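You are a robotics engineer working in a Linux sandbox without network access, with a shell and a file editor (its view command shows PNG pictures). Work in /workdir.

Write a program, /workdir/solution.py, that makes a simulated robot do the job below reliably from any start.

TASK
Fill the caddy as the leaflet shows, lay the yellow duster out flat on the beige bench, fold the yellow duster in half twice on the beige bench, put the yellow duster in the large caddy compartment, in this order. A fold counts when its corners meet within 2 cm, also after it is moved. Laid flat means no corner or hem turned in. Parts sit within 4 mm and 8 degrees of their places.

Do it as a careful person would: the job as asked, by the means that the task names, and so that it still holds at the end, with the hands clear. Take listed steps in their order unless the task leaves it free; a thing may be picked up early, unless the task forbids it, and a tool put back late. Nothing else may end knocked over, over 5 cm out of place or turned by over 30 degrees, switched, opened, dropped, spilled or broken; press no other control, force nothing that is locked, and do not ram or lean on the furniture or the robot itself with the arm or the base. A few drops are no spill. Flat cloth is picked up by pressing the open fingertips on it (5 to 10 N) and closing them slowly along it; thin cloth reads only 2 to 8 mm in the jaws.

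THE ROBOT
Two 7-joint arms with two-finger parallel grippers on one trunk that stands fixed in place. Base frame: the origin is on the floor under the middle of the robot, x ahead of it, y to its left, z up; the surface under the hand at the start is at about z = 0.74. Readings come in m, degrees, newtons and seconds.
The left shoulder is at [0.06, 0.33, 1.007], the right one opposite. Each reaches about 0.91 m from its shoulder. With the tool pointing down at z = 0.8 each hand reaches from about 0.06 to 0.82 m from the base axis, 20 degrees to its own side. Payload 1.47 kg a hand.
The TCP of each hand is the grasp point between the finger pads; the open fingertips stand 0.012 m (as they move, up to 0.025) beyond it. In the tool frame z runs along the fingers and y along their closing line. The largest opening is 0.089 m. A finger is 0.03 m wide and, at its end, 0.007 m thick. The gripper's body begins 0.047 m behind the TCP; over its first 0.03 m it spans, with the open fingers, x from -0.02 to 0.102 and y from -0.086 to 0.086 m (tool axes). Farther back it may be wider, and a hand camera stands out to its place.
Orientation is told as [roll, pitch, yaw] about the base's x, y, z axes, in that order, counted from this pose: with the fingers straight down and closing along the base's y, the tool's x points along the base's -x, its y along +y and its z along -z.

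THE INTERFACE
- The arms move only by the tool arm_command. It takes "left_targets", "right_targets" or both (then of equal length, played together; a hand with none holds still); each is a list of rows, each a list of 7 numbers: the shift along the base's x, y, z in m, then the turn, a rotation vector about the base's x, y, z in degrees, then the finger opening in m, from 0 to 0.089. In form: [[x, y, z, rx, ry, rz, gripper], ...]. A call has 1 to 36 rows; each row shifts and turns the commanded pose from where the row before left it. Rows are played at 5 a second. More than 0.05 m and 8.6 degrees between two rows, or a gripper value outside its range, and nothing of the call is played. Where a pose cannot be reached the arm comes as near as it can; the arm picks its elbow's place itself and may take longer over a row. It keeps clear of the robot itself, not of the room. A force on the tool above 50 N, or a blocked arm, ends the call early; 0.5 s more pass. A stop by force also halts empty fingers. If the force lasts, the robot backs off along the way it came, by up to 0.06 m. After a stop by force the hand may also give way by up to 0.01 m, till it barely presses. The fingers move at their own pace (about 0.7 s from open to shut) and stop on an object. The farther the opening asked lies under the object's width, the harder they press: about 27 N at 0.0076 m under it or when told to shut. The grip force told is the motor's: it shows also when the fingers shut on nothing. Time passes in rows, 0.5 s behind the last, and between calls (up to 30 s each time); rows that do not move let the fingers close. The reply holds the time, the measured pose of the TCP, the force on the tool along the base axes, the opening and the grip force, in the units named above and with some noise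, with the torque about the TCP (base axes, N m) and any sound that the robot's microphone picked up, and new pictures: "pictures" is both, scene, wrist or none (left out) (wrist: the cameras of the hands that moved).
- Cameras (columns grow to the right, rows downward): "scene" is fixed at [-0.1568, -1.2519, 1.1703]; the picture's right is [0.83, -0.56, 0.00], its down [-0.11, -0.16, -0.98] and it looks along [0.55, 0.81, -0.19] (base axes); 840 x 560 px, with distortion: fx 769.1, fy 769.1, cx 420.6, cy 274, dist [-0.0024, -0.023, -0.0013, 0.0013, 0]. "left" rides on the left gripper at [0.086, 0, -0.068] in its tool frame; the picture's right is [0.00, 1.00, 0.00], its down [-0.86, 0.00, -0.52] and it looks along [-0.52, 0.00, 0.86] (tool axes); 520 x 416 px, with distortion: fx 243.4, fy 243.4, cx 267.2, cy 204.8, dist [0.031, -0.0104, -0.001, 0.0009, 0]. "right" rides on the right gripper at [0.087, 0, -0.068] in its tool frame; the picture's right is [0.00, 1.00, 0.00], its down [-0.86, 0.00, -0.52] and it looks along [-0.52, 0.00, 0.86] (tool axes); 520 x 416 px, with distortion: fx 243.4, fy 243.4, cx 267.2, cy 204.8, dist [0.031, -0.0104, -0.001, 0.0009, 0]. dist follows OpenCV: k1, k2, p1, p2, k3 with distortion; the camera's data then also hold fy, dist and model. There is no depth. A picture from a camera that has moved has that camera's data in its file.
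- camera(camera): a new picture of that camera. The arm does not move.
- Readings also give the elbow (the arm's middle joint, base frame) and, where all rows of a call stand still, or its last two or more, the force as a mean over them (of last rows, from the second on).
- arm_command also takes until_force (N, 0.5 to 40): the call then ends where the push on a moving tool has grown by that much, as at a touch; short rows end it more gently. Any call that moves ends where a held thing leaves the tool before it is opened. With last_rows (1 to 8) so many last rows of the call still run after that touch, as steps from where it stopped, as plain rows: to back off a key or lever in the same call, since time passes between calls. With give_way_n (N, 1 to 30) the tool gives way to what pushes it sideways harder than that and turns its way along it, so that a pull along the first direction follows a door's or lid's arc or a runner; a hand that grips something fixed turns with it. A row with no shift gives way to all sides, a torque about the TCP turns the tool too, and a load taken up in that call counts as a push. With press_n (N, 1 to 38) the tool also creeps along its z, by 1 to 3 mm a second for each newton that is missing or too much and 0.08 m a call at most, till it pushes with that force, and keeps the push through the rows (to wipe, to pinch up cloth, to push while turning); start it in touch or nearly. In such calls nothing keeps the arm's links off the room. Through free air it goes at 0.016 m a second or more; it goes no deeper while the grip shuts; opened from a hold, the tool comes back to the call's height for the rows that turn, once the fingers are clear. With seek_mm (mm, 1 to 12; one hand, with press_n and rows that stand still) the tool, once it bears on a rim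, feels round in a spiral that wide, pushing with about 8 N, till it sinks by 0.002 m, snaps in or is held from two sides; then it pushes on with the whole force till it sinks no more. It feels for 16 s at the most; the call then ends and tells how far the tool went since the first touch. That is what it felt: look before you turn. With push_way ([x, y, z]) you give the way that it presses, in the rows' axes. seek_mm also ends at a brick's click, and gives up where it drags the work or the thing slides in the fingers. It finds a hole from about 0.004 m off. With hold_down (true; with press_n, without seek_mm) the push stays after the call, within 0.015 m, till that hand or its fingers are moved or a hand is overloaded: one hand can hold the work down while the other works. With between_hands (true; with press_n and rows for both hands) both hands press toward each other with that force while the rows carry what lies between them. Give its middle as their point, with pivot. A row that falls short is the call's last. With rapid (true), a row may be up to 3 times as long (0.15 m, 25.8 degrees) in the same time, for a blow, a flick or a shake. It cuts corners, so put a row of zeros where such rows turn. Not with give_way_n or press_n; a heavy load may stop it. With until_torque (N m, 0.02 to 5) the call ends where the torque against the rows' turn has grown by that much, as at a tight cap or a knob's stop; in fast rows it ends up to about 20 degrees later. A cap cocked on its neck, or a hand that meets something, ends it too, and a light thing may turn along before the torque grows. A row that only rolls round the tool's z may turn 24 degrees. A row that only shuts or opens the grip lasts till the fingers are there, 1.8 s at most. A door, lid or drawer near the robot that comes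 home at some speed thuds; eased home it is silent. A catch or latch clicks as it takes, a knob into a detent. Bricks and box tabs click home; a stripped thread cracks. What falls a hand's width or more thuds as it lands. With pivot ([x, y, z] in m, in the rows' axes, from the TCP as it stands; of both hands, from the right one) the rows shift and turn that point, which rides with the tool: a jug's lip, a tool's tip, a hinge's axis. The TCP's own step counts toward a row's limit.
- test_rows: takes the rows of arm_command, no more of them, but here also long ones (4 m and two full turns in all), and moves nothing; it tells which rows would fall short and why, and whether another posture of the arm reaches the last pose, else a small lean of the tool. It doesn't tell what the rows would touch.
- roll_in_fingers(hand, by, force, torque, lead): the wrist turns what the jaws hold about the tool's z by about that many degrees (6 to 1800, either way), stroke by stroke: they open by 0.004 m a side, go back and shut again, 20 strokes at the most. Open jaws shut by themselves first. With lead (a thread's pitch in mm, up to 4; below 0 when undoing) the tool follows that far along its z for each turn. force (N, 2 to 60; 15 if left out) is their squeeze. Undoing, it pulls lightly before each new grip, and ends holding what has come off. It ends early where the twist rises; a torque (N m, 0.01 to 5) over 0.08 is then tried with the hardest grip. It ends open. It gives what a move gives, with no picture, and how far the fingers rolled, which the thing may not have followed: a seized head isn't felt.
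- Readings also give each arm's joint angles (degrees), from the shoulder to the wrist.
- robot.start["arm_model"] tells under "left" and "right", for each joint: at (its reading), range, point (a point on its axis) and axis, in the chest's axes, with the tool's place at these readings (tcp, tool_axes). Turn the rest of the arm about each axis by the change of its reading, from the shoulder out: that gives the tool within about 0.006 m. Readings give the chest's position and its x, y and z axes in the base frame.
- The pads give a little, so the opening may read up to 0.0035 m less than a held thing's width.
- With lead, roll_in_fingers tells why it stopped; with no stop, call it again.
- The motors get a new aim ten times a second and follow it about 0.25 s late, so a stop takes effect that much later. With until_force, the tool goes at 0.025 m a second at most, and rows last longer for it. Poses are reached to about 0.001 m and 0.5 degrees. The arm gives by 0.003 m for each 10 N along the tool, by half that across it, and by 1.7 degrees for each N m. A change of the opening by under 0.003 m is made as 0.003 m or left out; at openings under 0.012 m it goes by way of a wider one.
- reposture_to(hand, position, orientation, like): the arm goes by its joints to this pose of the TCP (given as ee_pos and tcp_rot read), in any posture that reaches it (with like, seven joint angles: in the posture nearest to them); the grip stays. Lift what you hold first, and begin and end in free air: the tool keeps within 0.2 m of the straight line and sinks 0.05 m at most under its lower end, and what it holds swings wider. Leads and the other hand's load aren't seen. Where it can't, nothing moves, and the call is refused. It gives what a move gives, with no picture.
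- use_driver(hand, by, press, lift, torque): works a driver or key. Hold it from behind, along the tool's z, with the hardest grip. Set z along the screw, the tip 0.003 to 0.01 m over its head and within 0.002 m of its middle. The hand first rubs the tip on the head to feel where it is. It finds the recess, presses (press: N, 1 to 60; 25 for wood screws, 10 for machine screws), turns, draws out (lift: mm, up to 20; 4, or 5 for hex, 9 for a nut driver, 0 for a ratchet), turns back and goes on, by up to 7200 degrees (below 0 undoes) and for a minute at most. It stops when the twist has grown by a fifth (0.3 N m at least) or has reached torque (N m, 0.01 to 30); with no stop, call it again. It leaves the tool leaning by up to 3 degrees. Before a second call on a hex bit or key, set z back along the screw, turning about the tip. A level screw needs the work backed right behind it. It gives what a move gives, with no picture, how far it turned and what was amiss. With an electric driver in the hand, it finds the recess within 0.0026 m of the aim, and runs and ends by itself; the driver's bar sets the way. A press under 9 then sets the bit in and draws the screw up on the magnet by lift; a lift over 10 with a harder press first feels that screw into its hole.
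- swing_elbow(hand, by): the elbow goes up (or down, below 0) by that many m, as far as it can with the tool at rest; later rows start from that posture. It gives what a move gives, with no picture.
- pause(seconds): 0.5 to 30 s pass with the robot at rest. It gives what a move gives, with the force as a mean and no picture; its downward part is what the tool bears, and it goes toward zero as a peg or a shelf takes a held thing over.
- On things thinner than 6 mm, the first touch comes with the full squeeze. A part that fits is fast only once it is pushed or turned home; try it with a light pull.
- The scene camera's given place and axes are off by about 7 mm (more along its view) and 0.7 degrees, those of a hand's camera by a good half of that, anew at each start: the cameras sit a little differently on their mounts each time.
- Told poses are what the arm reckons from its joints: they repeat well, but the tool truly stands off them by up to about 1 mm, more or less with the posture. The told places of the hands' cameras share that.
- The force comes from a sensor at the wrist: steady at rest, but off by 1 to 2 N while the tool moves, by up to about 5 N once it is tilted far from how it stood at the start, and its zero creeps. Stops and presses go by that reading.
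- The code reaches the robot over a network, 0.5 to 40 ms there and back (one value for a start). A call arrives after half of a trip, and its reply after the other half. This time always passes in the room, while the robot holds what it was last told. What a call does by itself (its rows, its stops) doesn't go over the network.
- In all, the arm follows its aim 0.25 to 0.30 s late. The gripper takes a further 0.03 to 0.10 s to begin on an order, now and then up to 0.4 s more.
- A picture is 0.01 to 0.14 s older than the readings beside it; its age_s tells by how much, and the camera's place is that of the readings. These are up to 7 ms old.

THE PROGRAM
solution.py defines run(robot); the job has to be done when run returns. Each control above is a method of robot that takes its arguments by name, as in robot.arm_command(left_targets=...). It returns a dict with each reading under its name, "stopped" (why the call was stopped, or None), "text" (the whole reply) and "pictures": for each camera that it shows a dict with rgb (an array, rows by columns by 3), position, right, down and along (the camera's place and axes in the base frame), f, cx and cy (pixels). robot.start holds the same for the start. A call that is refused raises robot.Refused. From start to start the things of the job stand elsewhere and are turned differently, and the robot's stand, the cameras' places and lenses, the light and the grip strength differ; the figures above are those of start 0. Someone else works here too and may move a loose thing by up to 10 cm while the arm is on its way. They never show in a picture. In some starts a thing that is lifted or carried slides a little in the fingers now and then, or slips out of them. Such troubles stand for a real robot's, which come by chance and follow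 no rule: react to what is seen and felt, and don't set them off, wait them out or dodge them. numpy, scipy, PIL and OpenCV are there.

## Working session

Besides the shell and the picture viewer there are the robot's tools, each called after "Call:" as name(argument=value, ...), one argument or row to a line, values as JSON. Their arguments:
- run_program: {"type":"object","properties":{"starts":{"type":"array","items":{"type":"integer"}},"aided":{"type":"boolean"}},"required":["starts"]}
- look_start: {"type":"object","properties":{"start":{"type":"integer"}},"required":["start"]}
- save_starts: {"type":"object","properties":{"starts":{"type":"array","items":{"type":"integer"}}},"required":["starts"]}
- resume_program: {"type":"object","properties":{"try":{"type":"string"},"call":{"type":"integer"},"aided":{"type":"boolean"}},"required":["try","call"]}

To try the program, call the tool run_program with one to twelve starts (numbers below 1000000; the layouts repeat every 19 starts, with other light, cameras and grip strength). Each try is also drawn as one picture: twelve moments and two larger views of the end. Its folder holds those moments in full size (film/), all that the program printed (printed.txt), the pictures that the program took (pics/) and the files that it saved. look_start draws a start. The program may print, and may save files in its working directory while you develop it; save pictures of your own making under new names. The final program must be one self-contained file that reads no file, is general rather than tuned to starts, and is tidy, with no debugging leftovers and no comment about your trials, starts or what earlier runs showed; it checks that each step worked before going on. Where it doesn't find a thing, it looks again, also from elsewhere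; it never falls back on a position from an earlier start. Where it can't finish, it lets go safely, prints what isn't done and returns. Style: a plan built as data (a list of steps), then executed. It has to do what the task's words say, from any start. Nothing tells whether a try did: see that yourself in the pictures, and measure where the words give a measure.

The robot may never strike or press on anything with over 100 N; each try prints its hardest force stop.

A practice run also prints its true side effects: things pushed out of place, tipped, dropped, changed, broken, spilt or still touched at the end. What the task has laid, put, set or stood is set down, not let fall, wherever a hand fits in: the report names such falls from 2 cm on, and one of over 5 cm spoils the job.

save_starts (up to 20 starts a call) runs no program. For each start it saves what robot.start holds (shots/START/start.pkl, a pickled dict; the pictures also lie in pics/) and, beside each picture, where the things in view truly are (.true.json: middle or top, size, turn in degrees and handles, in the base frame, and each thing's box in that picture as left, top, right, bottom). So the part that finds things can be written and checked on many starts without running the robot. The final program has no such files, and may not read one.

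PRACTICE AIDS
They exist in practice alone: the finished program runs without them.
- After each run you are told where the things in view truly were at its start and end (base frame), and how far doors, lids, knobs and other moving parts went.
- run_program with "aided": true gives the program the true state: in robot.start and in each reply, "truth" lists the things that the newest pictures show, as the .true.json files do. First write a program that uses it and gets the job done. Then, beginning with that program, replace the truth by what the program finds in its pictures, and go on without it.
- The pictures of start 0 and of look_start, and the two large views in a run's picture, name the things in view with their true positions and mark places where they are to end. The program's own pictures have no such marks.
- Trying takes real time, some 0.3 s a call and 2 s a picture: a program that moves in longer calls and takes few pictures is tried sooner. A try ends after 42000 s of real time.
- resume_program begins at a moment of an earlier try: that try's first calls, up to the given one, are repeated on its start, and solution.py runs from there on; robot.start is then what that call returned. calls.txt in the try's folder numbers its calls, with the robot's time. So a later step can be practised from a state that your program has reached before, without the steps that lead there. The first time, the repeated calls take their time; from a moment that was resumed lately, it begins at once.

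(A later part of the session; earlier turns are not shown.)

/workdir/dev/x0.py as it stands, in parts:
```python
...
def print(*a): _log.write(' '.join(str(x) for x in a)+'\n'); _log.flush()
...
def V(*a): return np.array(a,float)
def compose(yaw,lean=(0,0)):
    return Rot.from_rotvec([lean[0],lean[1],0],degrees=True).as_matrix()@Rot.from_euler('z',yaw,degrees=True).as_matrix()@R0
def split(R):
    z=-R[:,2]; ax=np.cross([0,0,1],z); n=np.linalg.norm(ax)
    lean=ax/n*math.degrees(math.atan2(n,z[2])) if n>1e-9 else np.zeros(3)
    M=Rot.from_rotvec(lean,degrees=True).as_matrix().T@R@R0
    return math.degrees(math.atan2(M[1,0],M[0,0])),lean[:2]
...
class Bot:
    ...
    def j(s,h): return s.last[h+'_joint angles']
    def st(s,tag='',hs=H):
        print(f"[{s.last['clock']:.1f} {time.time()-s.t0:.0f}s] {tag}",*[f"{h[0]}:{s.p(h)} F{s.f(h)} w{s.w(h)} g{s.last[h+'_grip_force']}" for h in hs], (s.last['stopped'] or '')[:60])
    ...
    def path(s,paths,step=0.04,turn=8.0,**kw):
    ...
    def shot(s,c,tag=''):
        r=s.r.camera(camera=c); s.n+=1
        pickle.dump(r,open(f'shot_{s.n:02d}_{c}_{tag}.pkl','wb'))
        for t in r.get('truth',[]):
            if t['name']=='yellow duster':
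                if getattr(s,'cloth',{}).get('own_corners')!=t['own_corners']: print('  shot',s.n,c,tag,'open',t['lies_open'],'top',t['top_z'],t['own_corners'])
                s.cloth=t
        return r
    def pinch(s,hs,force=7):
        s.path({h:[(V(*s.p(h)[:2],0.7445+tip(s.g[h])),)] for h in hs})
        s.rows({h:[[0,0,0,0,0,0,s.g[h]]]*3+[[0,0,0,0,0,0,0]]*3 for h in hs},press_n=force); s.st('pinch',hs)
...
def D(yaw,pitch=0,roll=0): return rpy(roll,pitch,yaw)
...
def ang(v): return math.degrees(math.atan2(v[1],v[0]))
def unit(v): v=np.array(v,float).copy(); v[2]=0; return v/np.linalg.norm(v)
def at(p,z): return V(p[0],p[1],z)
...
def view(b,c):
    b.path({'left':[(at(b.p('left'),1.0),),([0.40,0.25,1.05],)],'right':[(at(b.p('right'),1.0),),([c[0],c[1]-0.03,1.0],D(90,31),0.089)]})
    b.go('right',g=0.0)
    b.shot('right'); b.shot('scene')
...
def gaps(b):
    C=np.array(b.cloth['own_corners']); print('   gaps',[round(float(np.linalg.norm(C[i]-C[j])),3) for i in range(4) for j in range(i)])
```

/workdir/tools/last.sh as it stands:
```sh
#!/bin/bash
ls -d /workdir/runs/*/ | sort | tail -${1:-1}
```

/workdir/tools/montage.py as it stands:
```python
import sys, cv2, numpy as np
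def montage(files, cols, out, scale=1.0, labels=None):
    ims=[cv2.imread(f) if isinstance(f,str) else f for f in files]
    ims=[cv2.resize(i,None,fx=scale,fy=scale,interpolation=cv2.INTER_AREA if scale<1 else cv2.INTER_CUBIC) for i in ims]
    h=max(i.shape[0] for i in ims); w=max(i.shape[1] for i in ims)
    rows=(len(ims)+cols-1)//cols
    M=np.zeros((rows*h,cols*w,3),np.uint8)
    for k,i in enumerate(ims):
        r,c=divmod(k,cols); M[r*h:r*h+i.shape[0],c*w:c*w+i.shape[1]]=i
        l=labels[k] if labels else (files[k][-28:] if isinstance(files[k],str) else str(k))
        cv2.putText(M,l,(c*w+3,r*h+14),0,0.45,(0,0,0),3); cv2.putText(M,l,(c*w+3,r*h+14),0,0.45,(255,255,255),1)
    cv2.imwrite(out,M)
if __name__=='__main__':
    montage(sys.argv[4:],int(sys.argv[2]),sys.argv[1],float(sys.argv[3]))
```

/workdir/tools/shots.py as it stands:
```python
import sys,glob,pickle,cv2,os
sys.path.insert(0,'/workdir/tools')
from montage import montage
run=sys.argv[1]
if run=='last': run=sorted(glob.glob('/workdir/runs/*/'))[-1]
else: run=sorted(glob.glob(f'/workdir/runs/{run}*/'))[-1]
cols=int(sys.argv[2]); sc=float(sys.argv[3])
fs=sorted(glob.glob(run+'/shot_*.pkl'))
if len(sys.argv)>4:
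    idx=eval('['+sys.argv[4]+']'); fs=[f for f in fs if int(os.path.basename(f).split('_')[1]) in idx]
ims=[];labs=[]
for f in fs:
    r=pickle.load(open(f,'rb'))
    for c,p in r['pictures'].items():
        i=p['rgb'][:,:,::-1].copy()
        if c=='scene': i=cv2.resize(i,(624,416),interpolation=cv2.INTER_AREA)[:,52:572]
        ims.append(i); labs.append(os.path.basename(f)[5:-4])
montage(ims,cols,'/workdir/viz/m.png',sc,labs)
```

View /workdir/viz/m.png

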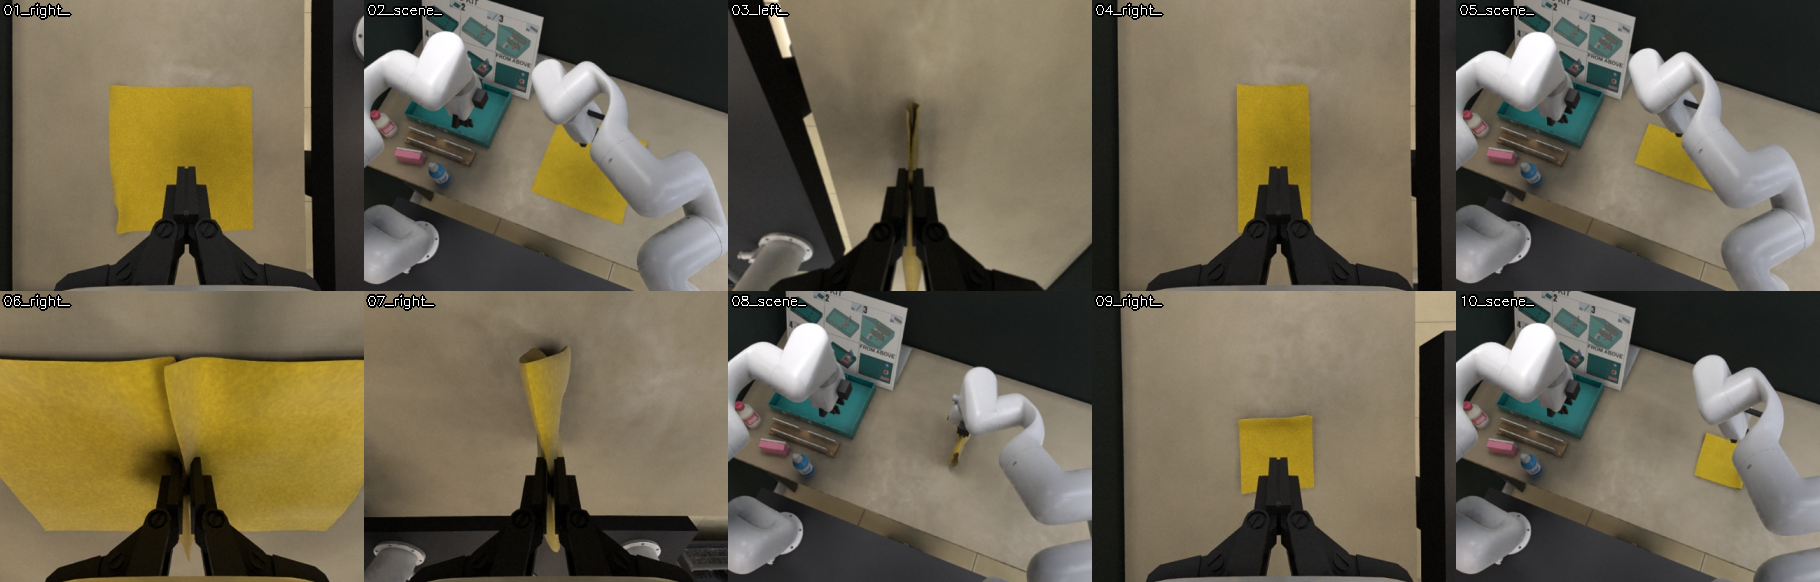

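```bash
cd /workdir; grep -E ' (110.5|135.7|146.7|147.7)' runs/012_start1/calls.txt | tr '\n' ';'; cat >> dev/x0.py <<'E'
def lay2(b,hs,u,L,drag=0.04,lean=45,hend=0.012,step=0.015):
    """tip path; the tool leans with its top ahead"""
    P=[(0.02,L+0.005,0.15),(0.04,L-0.012,0.3),(0.04+drag,L-0.022,0.5),(0.02+drag+L*0.85,hend+0.17*L,1),(0.02+drag+L*0.97,hend,1)]
    ax=np.cross([0,0,1],u)[:2]; paths={}
    for h in hs:
        yaw,_=split(b.R(h)); p0=b.p(h); paths[h]=[]
        for s,z,k in P:
            R=compose(yaw,ax*lean*k); paths[h].append((at(p0+u*s,0.741+z)-R[:,2]*0.0243,R))
    b.path(paths,step=step,turn=6); b.st('laid',hs)
def release2(b,hs,g=0.02):
    b.path({h:[(None,None,g),(None,None,g),(None,None,g),(b.p(h)-b.R(h)[:,2]*0.04,None,g),(b.p(h)-b.R(h)[:,2]*0.04+V(0,0,0.05),None,g)] for h in hs},step=0.02); b.st('released',hs)
E
cat > dev/e.py <<'E'
def run(robot):
    b=Bot(robot); h='right'
    lay2(b,[h],V(0,-1,0),0.128)
    b.shot(h); gaps(b)
    release2(b,[h],0.02)
    view(b,[0.51,-0.2]); gaps(b); b.st('FOLD2')
    C=np.array(b.cloth['own_corners']); c=C.mean(0)
    p=c+V(0.075,-0.128,0)
    b.path({h:[(at(p,0.95),D(180),0.06),(at(p,0.79),)]}); b.st()
    b.pinch([h]); b.shot(h); gaps(b)
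    b.path({h:[(at(b.p(h)+V(0,0.1,0),0.925),)]},step=0.015); b.st('lift')
    b.path({h:[(at(b.p(h)+V(0,0.1,0),0.915),)]},step=0.015); b.st('lift')
    robot.pause(seconds=1); b.shot(h); b.shot('scene'); gaps(b)
    lay2(b,[h],V(0,-1,0),0.112,drag=0.01,lean=0)
    b.shot(h); gaps(b)
    release2(b,[h],0.04)
    view(b,[0.51,-0.1]); gaps(b); b.st('MOVED')
E
cat dev/x0.py dev/e.py > solution.py
```

```text
67 110.5 s arm_command;68 110.5 s camera;69 110.5 s camera;79 135.7 s arm_command;80 135.7 s camera;81 135.7 s camera;86 146.7 s arm_command;
```

Call:
resume_program(
  try="012_start1",
  call=87,
  aided=true,
)

```text
start 1: the program ran to its end; ended at 187 s after 23 calls; force stops 0; side effects: none; picture: runs/013_start1/film.png
truly, at the start (base frame, m): caddy middle [0.52, 0.41, 0.765], turned -90.0 degrees; long divider middle [0.344, 0.41, 0.765], turned -90.0 degrees; short divider middle [0.379, 0.476, 0.765], turned -90.0 degrees; short divider middle [0.379, 0.344, 0.765], turned -90.0 degrees; glass spray bottle middle [0.267, 0.348, 0.816], turned -33.0 degrees; cream cleaner bottle middle [0.355, 0.6, 0.811], turned -24.0 degrees; pink sponge middle [0.293, 0.475, 0.77], turned -78.0 degrees; yellow duster middle [0.482, -0.068, 0.754], its own corners [[0.515, 0.018, 0.741], [0.594, -0.031, 0.745], [0.425, -0.22, 0.741], [0.361, 0.004, 0.741]], 40% lying open; beige bench top [0.53, -0.28, 0.74], turned -90.0 degrees; large caddy compartment top [0.52, 0.464, 0.743], turned -90.0 degrees; leaflet middle [0.734, 0.41, 0.873], turned -90.0 degrees
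truly, at the end (base frame, m): caddy middle [0.52, 0.41, 0.765], turned -90.0 degrees; long divider middle [0.344, 0.41, 0.765], turned -90.0 degrees; short divider middle [0.379, 0.476, 0.765], turned -90.0 degrees; short divider middle [0.379, 0.344, 0.765], turned -90.0 degrees; glass spray bottle middle [0.267, 0.348, 0.816], turned -33.0 degrees; cream cleaner bottle middle [0.355, 0.6, 0.811], turned -24.0 degrees; pink sponge middle [0.293, 0.475, 0.77], turned -78.0 degrees; yellow duster middle [0.514, -0.154, 0.748], its own corners [[0.431, -0.096, 0.741], [0.46, -0.068, 0.743], [0.451, -0.076, 0.741], [0.457, -0.11, 0.741]], 28% lying open; beige bench top [0.53, -0.28, 0.74], turned -90.0 degrees; leaflet middle [0.734, 0.41, 0.873], turned -90.0 degrees
```

```bash
cd /workdir; cat $(tools/last.sh)/log.txt | grep -v MOVE | cut -c1-160; python3 tools/shots.py last 5 0.7 1,2,4,5,7,8
```

```text
[152.8 18s] laid r:[ 0.5084 -0.285   0.7702] F[0.1 0.  0.2] w0.0048 g20.9 
  shot 1 right  open 0.26 top 0.77 [[0.43, -0.138, 0.747], [0.443, -0.131, 0.746], [0.436, -0.135, 0.744], [0.434, -0.149, 0.741]]
   gaps [0.015, 0.007, 0.008, 0.013, 0.021, 0.014]
[155.1 23s] released r:[ 0.5085 -0.3126  0.8489] F[0.  0.  0.1] w0.0196 g0.1 
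  shot 2 right  open 0.26 top 0.763 [[0.43, -0.138, 0.747], [0.443, -0.13, 0.746], [0.436, -0.134, 0.744], [0.434, -0.149, 0.741]]
   gaps [0.015, 0.008, 0.008, 0.013, 0.022, 0.015]
[161.0 28s] FOLD2 l:[0.3999 0.2497 1.0492] F[-0.1 -0.2 -0.1] w0.02 g0.1 r:[ 0.5105 -0.2305  0.999 ] F[ 0.1  0.  -0.1] w0.0 g17.1 
[164.9 30s]  l:[0.3999 0.2498 1.0492] F[-0.1 -0.1 -0.2] w0.02 g0.0 r:[ 0.5095 -0.265   0.7903] F[ 0.2 -0.2 -0.1] w0.0601 g0.1 
[168.8 45s] pinch r:[ 0.5113 -0.2652  0.7687] F[ 0.2 -0.5  7.1] w0.0125 g18.0 
  shot 4 right  open 0.24 top 0.776 [[0.429, -0.165, 0.746], [0.44, -0.151, 0.747], [0.434, -0.155, 0.743], [0.432, -0.17, 0.741]]
   gaps [0.018, 0.012, 0.008, 0.008, 0.021, 0.015]
[172.0 60s] lift l:[0.4    0.2497 1.0492] F[ 0.  -0.2 -0.1] w0.02 g0.2 r:[ 0.509  -0.1654  0.9214] F[ 0.  -0.3  0. ] w0.0041 g20.8 
[173.9 68s] lift l:[0.3999 0.2497 1.0493] F[-0.1 -0.2  0.2] w0.02 g0.1 r:[ 0.5096 -0.0653  0.9154] F[ 0.1 -0.2  0. ] w0.0041 g20.7 
  shot 5 right  open 0.1 top 0.916 [[0.437, -0.065, 0.786], [0.453, -0.055, 0.755], [0.452, -0.077, 0.753], [0.462, -0.089, 0.76]]
  shot 6 scene  open 0.1 top 0.916 [[0.437, -0.065, 0.786], [0.453, -0.055, 0.755], [0.452, -0.077, 0.753], [0.462, -0.09, 0.76]]
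   gaps [0.036, 0.038, 0.022, 0.044, 0.036, 0.018]
[179.0 89s] laid r:[ 0.5094 -0.203   0.7774] F[-0.3 -0.1  0.8] w0.0041 g20.8 
  shot 7 right  open 0.25 top 0.78 [[0.431, -0.096, 0.741], [0.46, -0.069, 0.743], [0.451, -0.077, 0.741], [0.457, -0.111, 0.741]]
   gaps [0.04, 0.028, 0.012, 0.03, 0.042, 0.035]
[181.6 96s] released r:[ 0.5094 -0.2031  0.8673] F[ 0.1 -0.2  0.1] w0.04 g0.1 
  shot 8 right  open 0.28 top 0.766 [[0.431, -0.096, 0.741], [0.46, -0.068, 0.743], [0.451, -0.076, 0.741], [0.457, -0.11, 0.741]]
   gaps [0.04, 0.028, 0.012, 0.03, 0.042, 0.035]
```

View /workdir/viz/m.png

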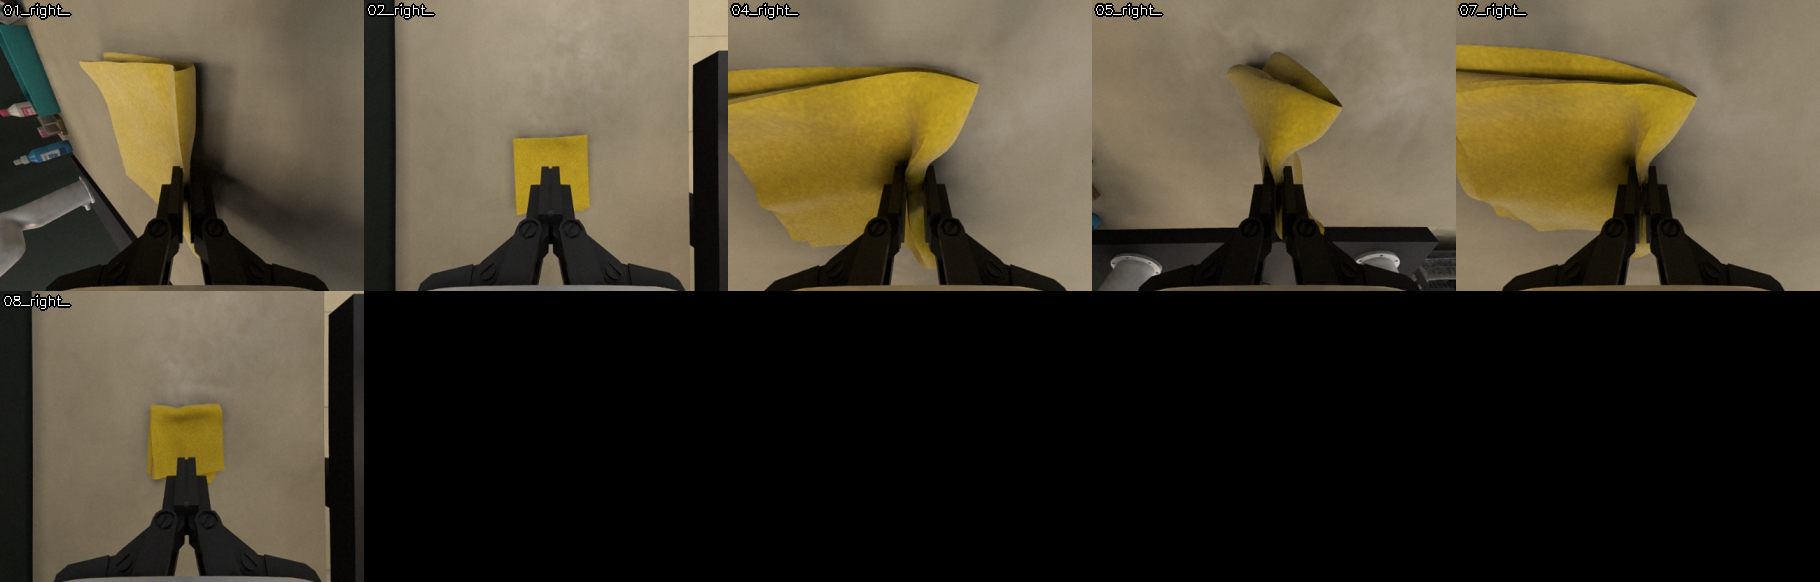

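```bash
cd /workdir; cat > dev/e.py <<'E'
def run(robot):
    b=Bot(robot); b.shot('right')
    C=np.array(b.cloth['own_corners'])
    A,B=(C[0]+C[1])/2,(C[2]+C[3])/2
    u=unit(A-B); n=V(u[1],-u[0],0); p=(A+B)/2
    pl=p+n*0.128; pr=p+n*0.018
    b.path({'left':[(at(pl+V(0,0.2,0),0.95),D(ang(n)+180),0.06),(at(pl,0.85),),(at(pl,0.79),)],'right':[(at(pr-V(0,0.2,0),0.95),D(ang(n)),0.06),(at(pr,0.85),),(at(pr,0.79),)]}); b.st()
    print(b.j('left'),b.j('right'))
    if b.p('left')[2]>0.8: return
    b.pinch(H); b.shot('scene')
    b.path({h:[(at(b.p(h)+u*0.05,0.925),)] for h in H},step=0.015); b.st('lift')
    robot.pause(seconds=1); b.shot('right'); b.shot('scene')
    lay2(b,H,-u,0.128,lean=35)
    release2(b,H,0.02)
    view(b,p-u*0.05+n*0.07); gaps(b); b.st('FOLD2')
E
cat dev/x0.py dev/e.py > solution.py
```

```text
(no output)
```

Call:
resume_program(
  try="012_start1",
  call=81,
  aided=true,
)

```text
start 1: the program ran to its end; ended at 166 s after 17 calls; force stops 0; side effects: none; picture: runs/014_start1/film.png
truly, at the start (base frame, m): caddy middle [0.52, 0.41, 0.765], turned -90.0 degrees; long divider middle [0.344, 0.41, 0.765], turned -90.0 degrees; short divider middle [0.379, 0.476, 0.765], turned -90.0 degrees; short divider middle [0.379, 0.344, 0.765], turned -90.0 degrees; glass spray bottle middle [0.267, 0.348, 0.816], turned -33.0 degrees; cream cleaner bottle middle [0.355, 0.6, 0.811], turned -24.0 degrees; pink sponge middle [0.293, 0.475, 0.77], turned -78.0 degrees; yellow duster middle [0.482, -0.068, 0.754], its own corners [[0.515, 0.018, 0.741], [0.594, -0.031, 0.745], [0.425, -0.22, 0.741], [0.361, 0.004, 0.741]], 40% lying open; beige bench top [0.53, -0.28, 0.74], turned -90.0 degrees; large caddy compartment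 top [0.52, 0.464, 0.743], turned -90.0 degrees; leaflet middle [0.734, 0.41, 0.873], turned -90.0 degrees
truly, at the end (base frame, m): caddy middle [0.52, 0.41, 0.765], turned -90.0 degrees; long divider middle [0.344, 0.41, 0.765], turned -90.0 degrees; short divider middle [0.379, 0.476, 0.765], turned -90.0 degrees; cream cleaner bottle middle [0.355, 0.6, 0.811], turned -24.0 degrees; pink sponge middle [0.293, 0.475, 0.77], turned -78.0 degrees; yellow duster middle [0.511, -0.094, 0.748], its own corners [[0.437, -0.045, 0.742], [0.439, -0.055, 0.742], [0.438, -0.06, 0.742], [0.438, -0.078, 0.741]], 19% lying open; beige bench top [0.53, -0.28, 0.74], turned -90.0 degrees; large caddy compartment top [0.52, 0.464, 0.743], turned -90.0 degrees
```

```bash
cd /workdir; cat $(tools/last.sh)/log.txt | cut -c1-330
```

```text
  shot 1 right  open 0.51 top 0.757 [[0.434, 0.069, 0.743], [0.435, 0.065, 0.741], [0.441, -0.238, 0.741], [0.436, -0.231, 0.743]]
[147.2 8s]  l:[ 0.5641 -0.0821  0.7875] F[-0.2 -0.1  0.1] w0.0601 g0.1 r:[ 0.4544 -0.0838  0.7907] F[-0.2  0.   0. ] w0.0601 g0.1 
[12.9, 55.2, 40.1, 75.9, -36.9, 62.1, 58.9] [14.0, 16.5, 17.8, 129.6, -8.8, 34.8, -142.3]
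[151.6 26s] pinch l:[ 0.5657 -0.0825  0.7662] F[0.5 0.6 6.8] w0.0052 g21.0 r:[ 0.4564 -0.0821  0.7677] F[-0.9  0.9  6.8] w0.0064 g11.4 
  shot 2 scene  open 0.45 top 0.761 [[0.441, 0.05, 0.743], [0.441, 0.047, 0.741], [0.441, -0.218, 0.741], [0.438, -0.211, 0.744]]
MOVE left [ 0.565  -0.0325  0.925 ] [-0.0024  0.0001 -0.0055] None [] [-2.7, 46.4, 59.0, 79.1, -39.7, 76.5, 58.1]
MOVE right [ 0.4557 -0.0321  0.925 ] [-0.0026 -0.0017 -0.0036] None [] [15.5, 7.3, 22.3, 116.6, -3.5, 56.5, -141.1]
[155.4 44s] lift l:[ 0.5626 -0.0324  0.9195] F[-0.7 -0.1  0. ] w0.0052 g20.8 r:[ 0.4531 -0.0338  0.9214] F[ 0.4 -0.4 -0.5] w0.0064 g12.0 
  shot 3 right  open 0.07 top 0.914 [[0.437, -0.024, 0.762], [0.44, -0.025, 0.761], [0.435, -0.045, 0.759], [0.436, -0.049, 0.765]]
MOVE left [ 0.5652 -0.2305  0.7729] [-0.0033  0.1265  0.0995] None ['left hand out of reach, approached as far as the arm can: row 8 (row 8: the arm is stretched; short by 0.011 m and 2.0 degrees)'] [36.7, 71.0, 41.7, 24.5, -48.2, 103.1, 52.9]
MOVE right [ 0.4557 -0.2319  0.7729] [-0.0022  0.1125  0.0952] None ['left hand out of reach, approached as far as the arm can: row 8 (row 8: the arm is stretched; short by 0.011 m and 2.0 degrees)'] [-60.7, 1.4, 83.6, 136.9, 23.9, 38.3, -176.5]
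[160.2 67s] laid l:[ 0.5619 -0.104   0.8724] F[ 3.  -2.4 -0.4] w0.0052 g20.9 r:[ 0.4535 -0.1194  0.8681] F[-3.3  2.3 -0.1] w0.0064 g11.7 
MOVE left [ 0.5623 -0.1149  0.9609] [-0.0002  0.0092 -0.0764] None ['left hand out of reach, approached as far as the arm can: row 4 (row 4: the arm is stretched; short by 0.009 m and 0.0 degrees)'] [38.9, 71.2, 37.1, 20.6, -44.3, 104.0, 50.8]
MOVE right [ 0.4534 -0.1314  0.9563] [-0.0008  0.005  -0.0693] None ['left hand out of reach, approached as far as the arm can: row 4 (row 4: the arm is stretched; short by 0.009 m and 0.0 degrees)'] [-83.6, 10.1, 105.8, 137.1, 10.3, 39.5, -166.4]
[162.2 71s] released l:[ 0.5621 -0.1057  0.8845] F[ 4.6 -1.   1.6] w0.02 g0.0 r:[ 0.4526 -0.1264  0.887 ] F[-4.5  0.9 -2. ] w0.0204 g0.0 
MOVE left [0.4  0.25 1.05] [ 0.1514 -0.3367 -0.1549] None [] [36.9, 52.0, 15.5, 51.6, -22.3, 89.1, 51.3]
MOVE right [ 0.5072 -0.1628  1.    ] [-0.0488  0.0335 -0.0861] None [] [-102.2, 16.4, 126.5, 142.3, -9.6, 32.2, -137.3]
  shot 5 right  open 0.19 top 0.765 [[0.437, -0.045, 0.742], [0.439, -0.055, 0.742], [0.438, -0.06, 0.742], [0.438, -0.078, 0.741]]
   gaps [0.01, 0.015, 0.005, 0.033, 0.023, 0.018]
[165.8 76s] FOLD2 l:[ 0.5519 -0.0866  0.8952] F[ 0.1 -0.3 -0.3] w0.02 g0.0 r:[ 0.4577 -0.1292  0.9132] F[-0.2 -0.1  0.1] w0.0 g15.2 
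```

```bash
cd /workdir; ls; ls runs dev tools; cat dev/x0.py; cat dev/e.py
```

```text
dev
pics
runs
shots
solution.py
start0
tools
viz
dev:
e.py
explore_base.py
x0.py

runs:
002_start1
003_start1
004_start1
005_start1
006_start1
007_start1
008_start1
009_start1
010_start1
011_start1
012_start1
013_start1
014_start1

tools:
last.sh
montage.py
shots.py
import math, time, pickle, os
import numpy as np, cv2
from scipy.spatial.transform import Rotation as Rot
np.set_printoptions(precision=4,suppress=True,linewidth=160)
R0=np.diag([-1.,1.,-1.])
H=('left','right')
SH={'left':np.array([0.06,0.33]),'right':np.array([0.06,-0.33])}
_log=open('log.txt','w')
def print(*a): _log.write(' '.join(str(x) for x in a)+'\n'); _log.flush()
def rpy(r,p,y): return Rot.from_euler('xyz',[r,p,y],degrees=True).as_matrix()@R0
def tip(g): return 0.012+math.sqrt(0.055**2-(0.035465-(0.089-g)/2)**2)-0.042039
def V(*a): return np.array(a,float)
def compose(yaw,lean=(0,0)):
    return Rot.from_rotvec([lean[0],lean[1],0],degrees=True).as_matrix()@Rot.from_euler('z',yaw,degrees=True).as_matrix()@R0
def split(R):
    z=-R[:,2]; ax=np.cross([0,0,1],z); n=np.linalg.norm(ax)
    lean=ax/n*math.degrees(math.atan2(n,z[2])) if n>1e-9 else np.zeros(3)
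    M=Rot.from_rotvec(lean,degrees=True).as_matrix().T@R@R0
    return math.degrees(math.atan2(M[1,0],M[0,0])),lean[:2]
def az(h,p): return math.degrees(math.atan2(p[1]-SH[h][1],p[0]-SH[h][0]))
class Bot:
    def __init__(s,robot):
        s.r=robot; s.last=robot.start; s.n=0; s.t0=time.time()
        s.g={h:0.089 for h in H}
        if 'left_ee_pos' not in s.last: s.last=robot.pause(seconds=0.5)
        for h in H:
            w=s.last[h+'_grip_width']; s.g[h]=0.0 if w<0.012 else min(w,0.089)
    def p(s,h): return np.array(s.last[h+'_ee_pos'])
    def R(s,h): return rpy(*s.last[h+'_tcp_rot'])
    def f(s,h): return np.array(s.last[h+'_wrist_force'])
    def w(s,h): return s.last[h+'_grip_width']
    def j(s,h): return s.last[h+'_joint angles']
    def st(s,tag='',hs=H):
        print(f"[{s.last['clock']:.1f} {time.time()-s.t0:.0f}s] {tag}",*[f"{h[0]}:{s.p(h)} F{s.f(h)} w{s.w(h)} g{s.last[h+'_grip_force']}" for h in hs], (s.last['stopped'] or '')[:60])
    def extra(s,r=None):
        r=r or s.last
        return [l for l in r['text'].split('\n') if not l.startswith(('clock','left_','right_','chest')) and 'joints allow' not in l]
    def rows(s,rows,**kw):
        n=len(next(iter(rows.values())))
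        for i in range(0,n,36):
            s.last=s.r.arm_command(**{h+'_targets':[[float(x) for x in r] for r in v[i:i+36]] for h,v in rows.items()},**kw)
            if s.last['stopped']: break
        for h in rows: s.g[h]=rows[h][-1][6]
        return s.last
    def path(s,paths,step=0.04,turn=8.0,**kw):
        cur={};rows={h:[] for h in paths}
        for h in paths:
            yaw,lean=split(s.R(h)); j7=s.j(h)[6]
            guess=az(h,s.p(h))+(180+j7 if h=='left' else 180-j7)
            cur[h]=(s.p(h),yaw+360*round((guess-yaw)/360),lean,s.g[h])
        for k in range(len(next(iter(paths.values())))):
            seg={};n=1
            for h in paths:
                p,R,g=(list(paths[h][k])+[None,None])[:3]
                p0,y0,l0,g0=cur[h]
                p=p0 if p is None else np.array(p,float); g=g0 if g is None else g
                if R is None: y,l=y0,l0
                else:
                    y,l=split(R); y=az(h,p)+(y-az(h,p))%360
                n=max(n,int(math.ceil(max(np.linalg.norm(p-p0)/step,math.hypot(y-y0,np.linalg.norm(l-l0))/turn*1.0)-1e-6)))
                seg[h]=(cur[h],(p,y,l,g)); cur[h]=(p,y,l,g)
            for h in paths:
                (p0,y0,l0,g0),(p,y,l,g)=seg[h]
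                Rs=[compose(y0+(y-y0)*i/n,l0+(l-l0)*i/n) for i in range(n+1)]
                rows[h]+=[[*((p-p0)/n),*Rot.from_matrix(Rs[i+1]@Rs[i].T).as_rotvec(degrees=True),g] for i in range(n)]
        s.rows(rows,**kw)
        for h in paths:
            e=s.p(h)-cur[h][0]
            if (s.last['stopped'] or np.linalg.norm(e)>0.003) and 'until_force' not in kw: print('MOVE',h,cur[h][0],e,s.last['stopped'],s.extra(),s.j(h))
        return s.last
    def go(s,h,p=None,R=None,g=None,**kw): return s.path({h:[(p,R,g)]},**kw)
    def rel(s,h,d,g=None,**kw): return s.go(h,s.p(h)+np.array(d),None,g,**kw)
    def shot(s,c,tag=''):
        r=s.r.camera(camera=c); s.n+=1
        pickle.dump(r,open(f'shot_{s.n:02d}_{c}_{tag}.pkl','wb'))
        for t in r.get('truth',[]):
            if t['name']=='yellow duster':
                if getattr(s,'cloth',{}).get('own_corners')!=t['own_corners']: print('  shot',s.n,c,tag,'open',t['lies_open'],'top',t['top_z'],t['own_corners'])
                s.cloth=t
        return r
    def pinch(s,hs,force=7):
        s.path({h:[(V(*s.p(h)[:2],0.7445+tip(s.g[h])),)] for h in hs})
        s.rows({h:[[0,0,0,0,0,0,s.g[h]]]*3+[[0,0,0,0,0,0,0]]*3 for h in hs},press_n=force); s.st('pinch',hs)
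def thing(r,name): return [t for t in r['truth'] if t['name']==name]
def D(yaw,pitch=0,roll=0): return rpy(roll,pitch,yaw)
def U(a): return V(math.cos(math.radians(a)),math.sin(math.radians(a)),0)
def ang(v): return math.degrees(math.atan2(v[1],v[0]))
def unit(v): v=np.array(v,float).copy(); v[2]=0; return v/np.linalg.norm(v)
def at(p,z): return V(p[0],p[1],z)
def stretch(b,lim=1.0):
    for i in range(14):
        u=unit(b.p('left')-b.p('right'))
        T=(b.f('right')-b.f('left'))@u/2
        if T>lim: break
        b.path({'left':[(b.p('left')+u*0.003,)],'right':[(b.p('right')-u*0.003,)]})
    b.st(f'stretched {np.linalg.norm(b.p("left")-b.p("right")):.3f}')
def view(b,c):
    b.path({'left':[(at(b.p('left'),1.0),),([0.40,0.25,1.05],)],'right':[(at(b.p('right'),1.0),),([c[0],c[1]-0.03,1.0],D(90,31),0.089)]})
    b.go('right',g=0.0)
    b.shot('right'); b.shot('scene')
def release(b,hs,g=0.05,up=0.05):
    b.path({h:[(None,None,g),(None,None,g),(None,None,g),(b.p(h)+V(0,0,up),None,g)] for h in hs}); b.st('released',hs)
def lay(b,hs,u,L,drag=0.06,zend=0.769,step=0.02):
    """hands start with the hem ~2cm above the bench; L = hanging length below the fingertips"""
    z0=0.765+L
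    P=[(0.02,z0+0.005),(0.04,z0-0.012),(0.04+drag,z0-0.022),(0.02+drag+L*0.85,0.765+0.17*L),(0.02+drag+L,zend)]
    b.path({h:[(at(b.p(h)+u*s,z),) for s,z in P] for h in hs},step=step); b.st('laid',hs)
    return P[-1][0]
def gaps(b):
    C=np.array(b.cloth['own_corners']); print('   gaps',[round(float(np.linalg.norm(C[i]-C[j])),3) for i in range(4) for j in range(i)])
def lay2(b,hs,u,L,drag=0.04,lean=45,hend=0.012,step=0.015):
    """tip path; the tool leans with its top ahead"""
    P=[(0.02,L+0.005,0.15),(0.04,L-0.012,0.3),(0.04+drag,L-0.022,0.5),(0.02+drag+L*0.85,hend+0.17*L,1),(0.02+drag+L*0.97,hend,1)]
    ax=np.cross([0,0,1],u)[:2]; paths={}
    for h in hs:
        yaw,_=split(b.R(h)); p0=b.p(h); paths[h]=[]
        for s,z,k in P:
            R=compose(yaw,ax*lean*k); paths[h].append((at(p0+u*s,0.741+z)-R[:,2]*0.0243,R))
    b.path(paths,step=step,turn=6); b.st('laid',hs)
def release2(b,hs,g=0.02):
    b.path({h:[(None,None,g),(None,None,g),(None,None,g),(b.p(h)-b.R(h)[:,2]*0.04,None,g),(b.p(h)-b.R(h)[:,2]*0.04+V(0,0,0.05),None,g)] for h in hs},step=0.02); b.st('released',hs)
def run(robot):
    b=Bot(robot); b.shot('right')
    C=np.array(b.cloth['own_corners'])
    A,B=(C[0]+C[1])/2,(C[2]+C[3])/2
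    u=unit(A-B); n=V(u[1],-u[0],0); p=(A+B)/2
    pl=p+n*0.128; pr=p+n*0.018
    b.path({'left':[(at(pl+V(0,0.2,0),0.95),D(ang(n)+180),0.06),(at(pl,0.85),),(at(pl,0.79),)],'right':[(at(pr-V(0,0.2,0),0.95),D(ang(n)),0.06),(at(pr,0.85),),(at(pr,0.79),)]}); b.st()
    print(b.j('left'),b.j('right'))
    if b.p('left')[2]>0.8: return
    b.pinch(H); b.shot('scene')
    b.path({h:[(at(b.p(h)+u*0.05,0.925),)] for h in H},step=0.015); b.st('lift')
    robot.pause(seconds=1); b.shot('right'); b.shot('scene')
    lay2(b,H,-u,0.128,lean=35)
    release2(b,H,0.02)
    view(b,p-u*0.05+n*0.07); gaps(b); b.st('FOLD2')
```

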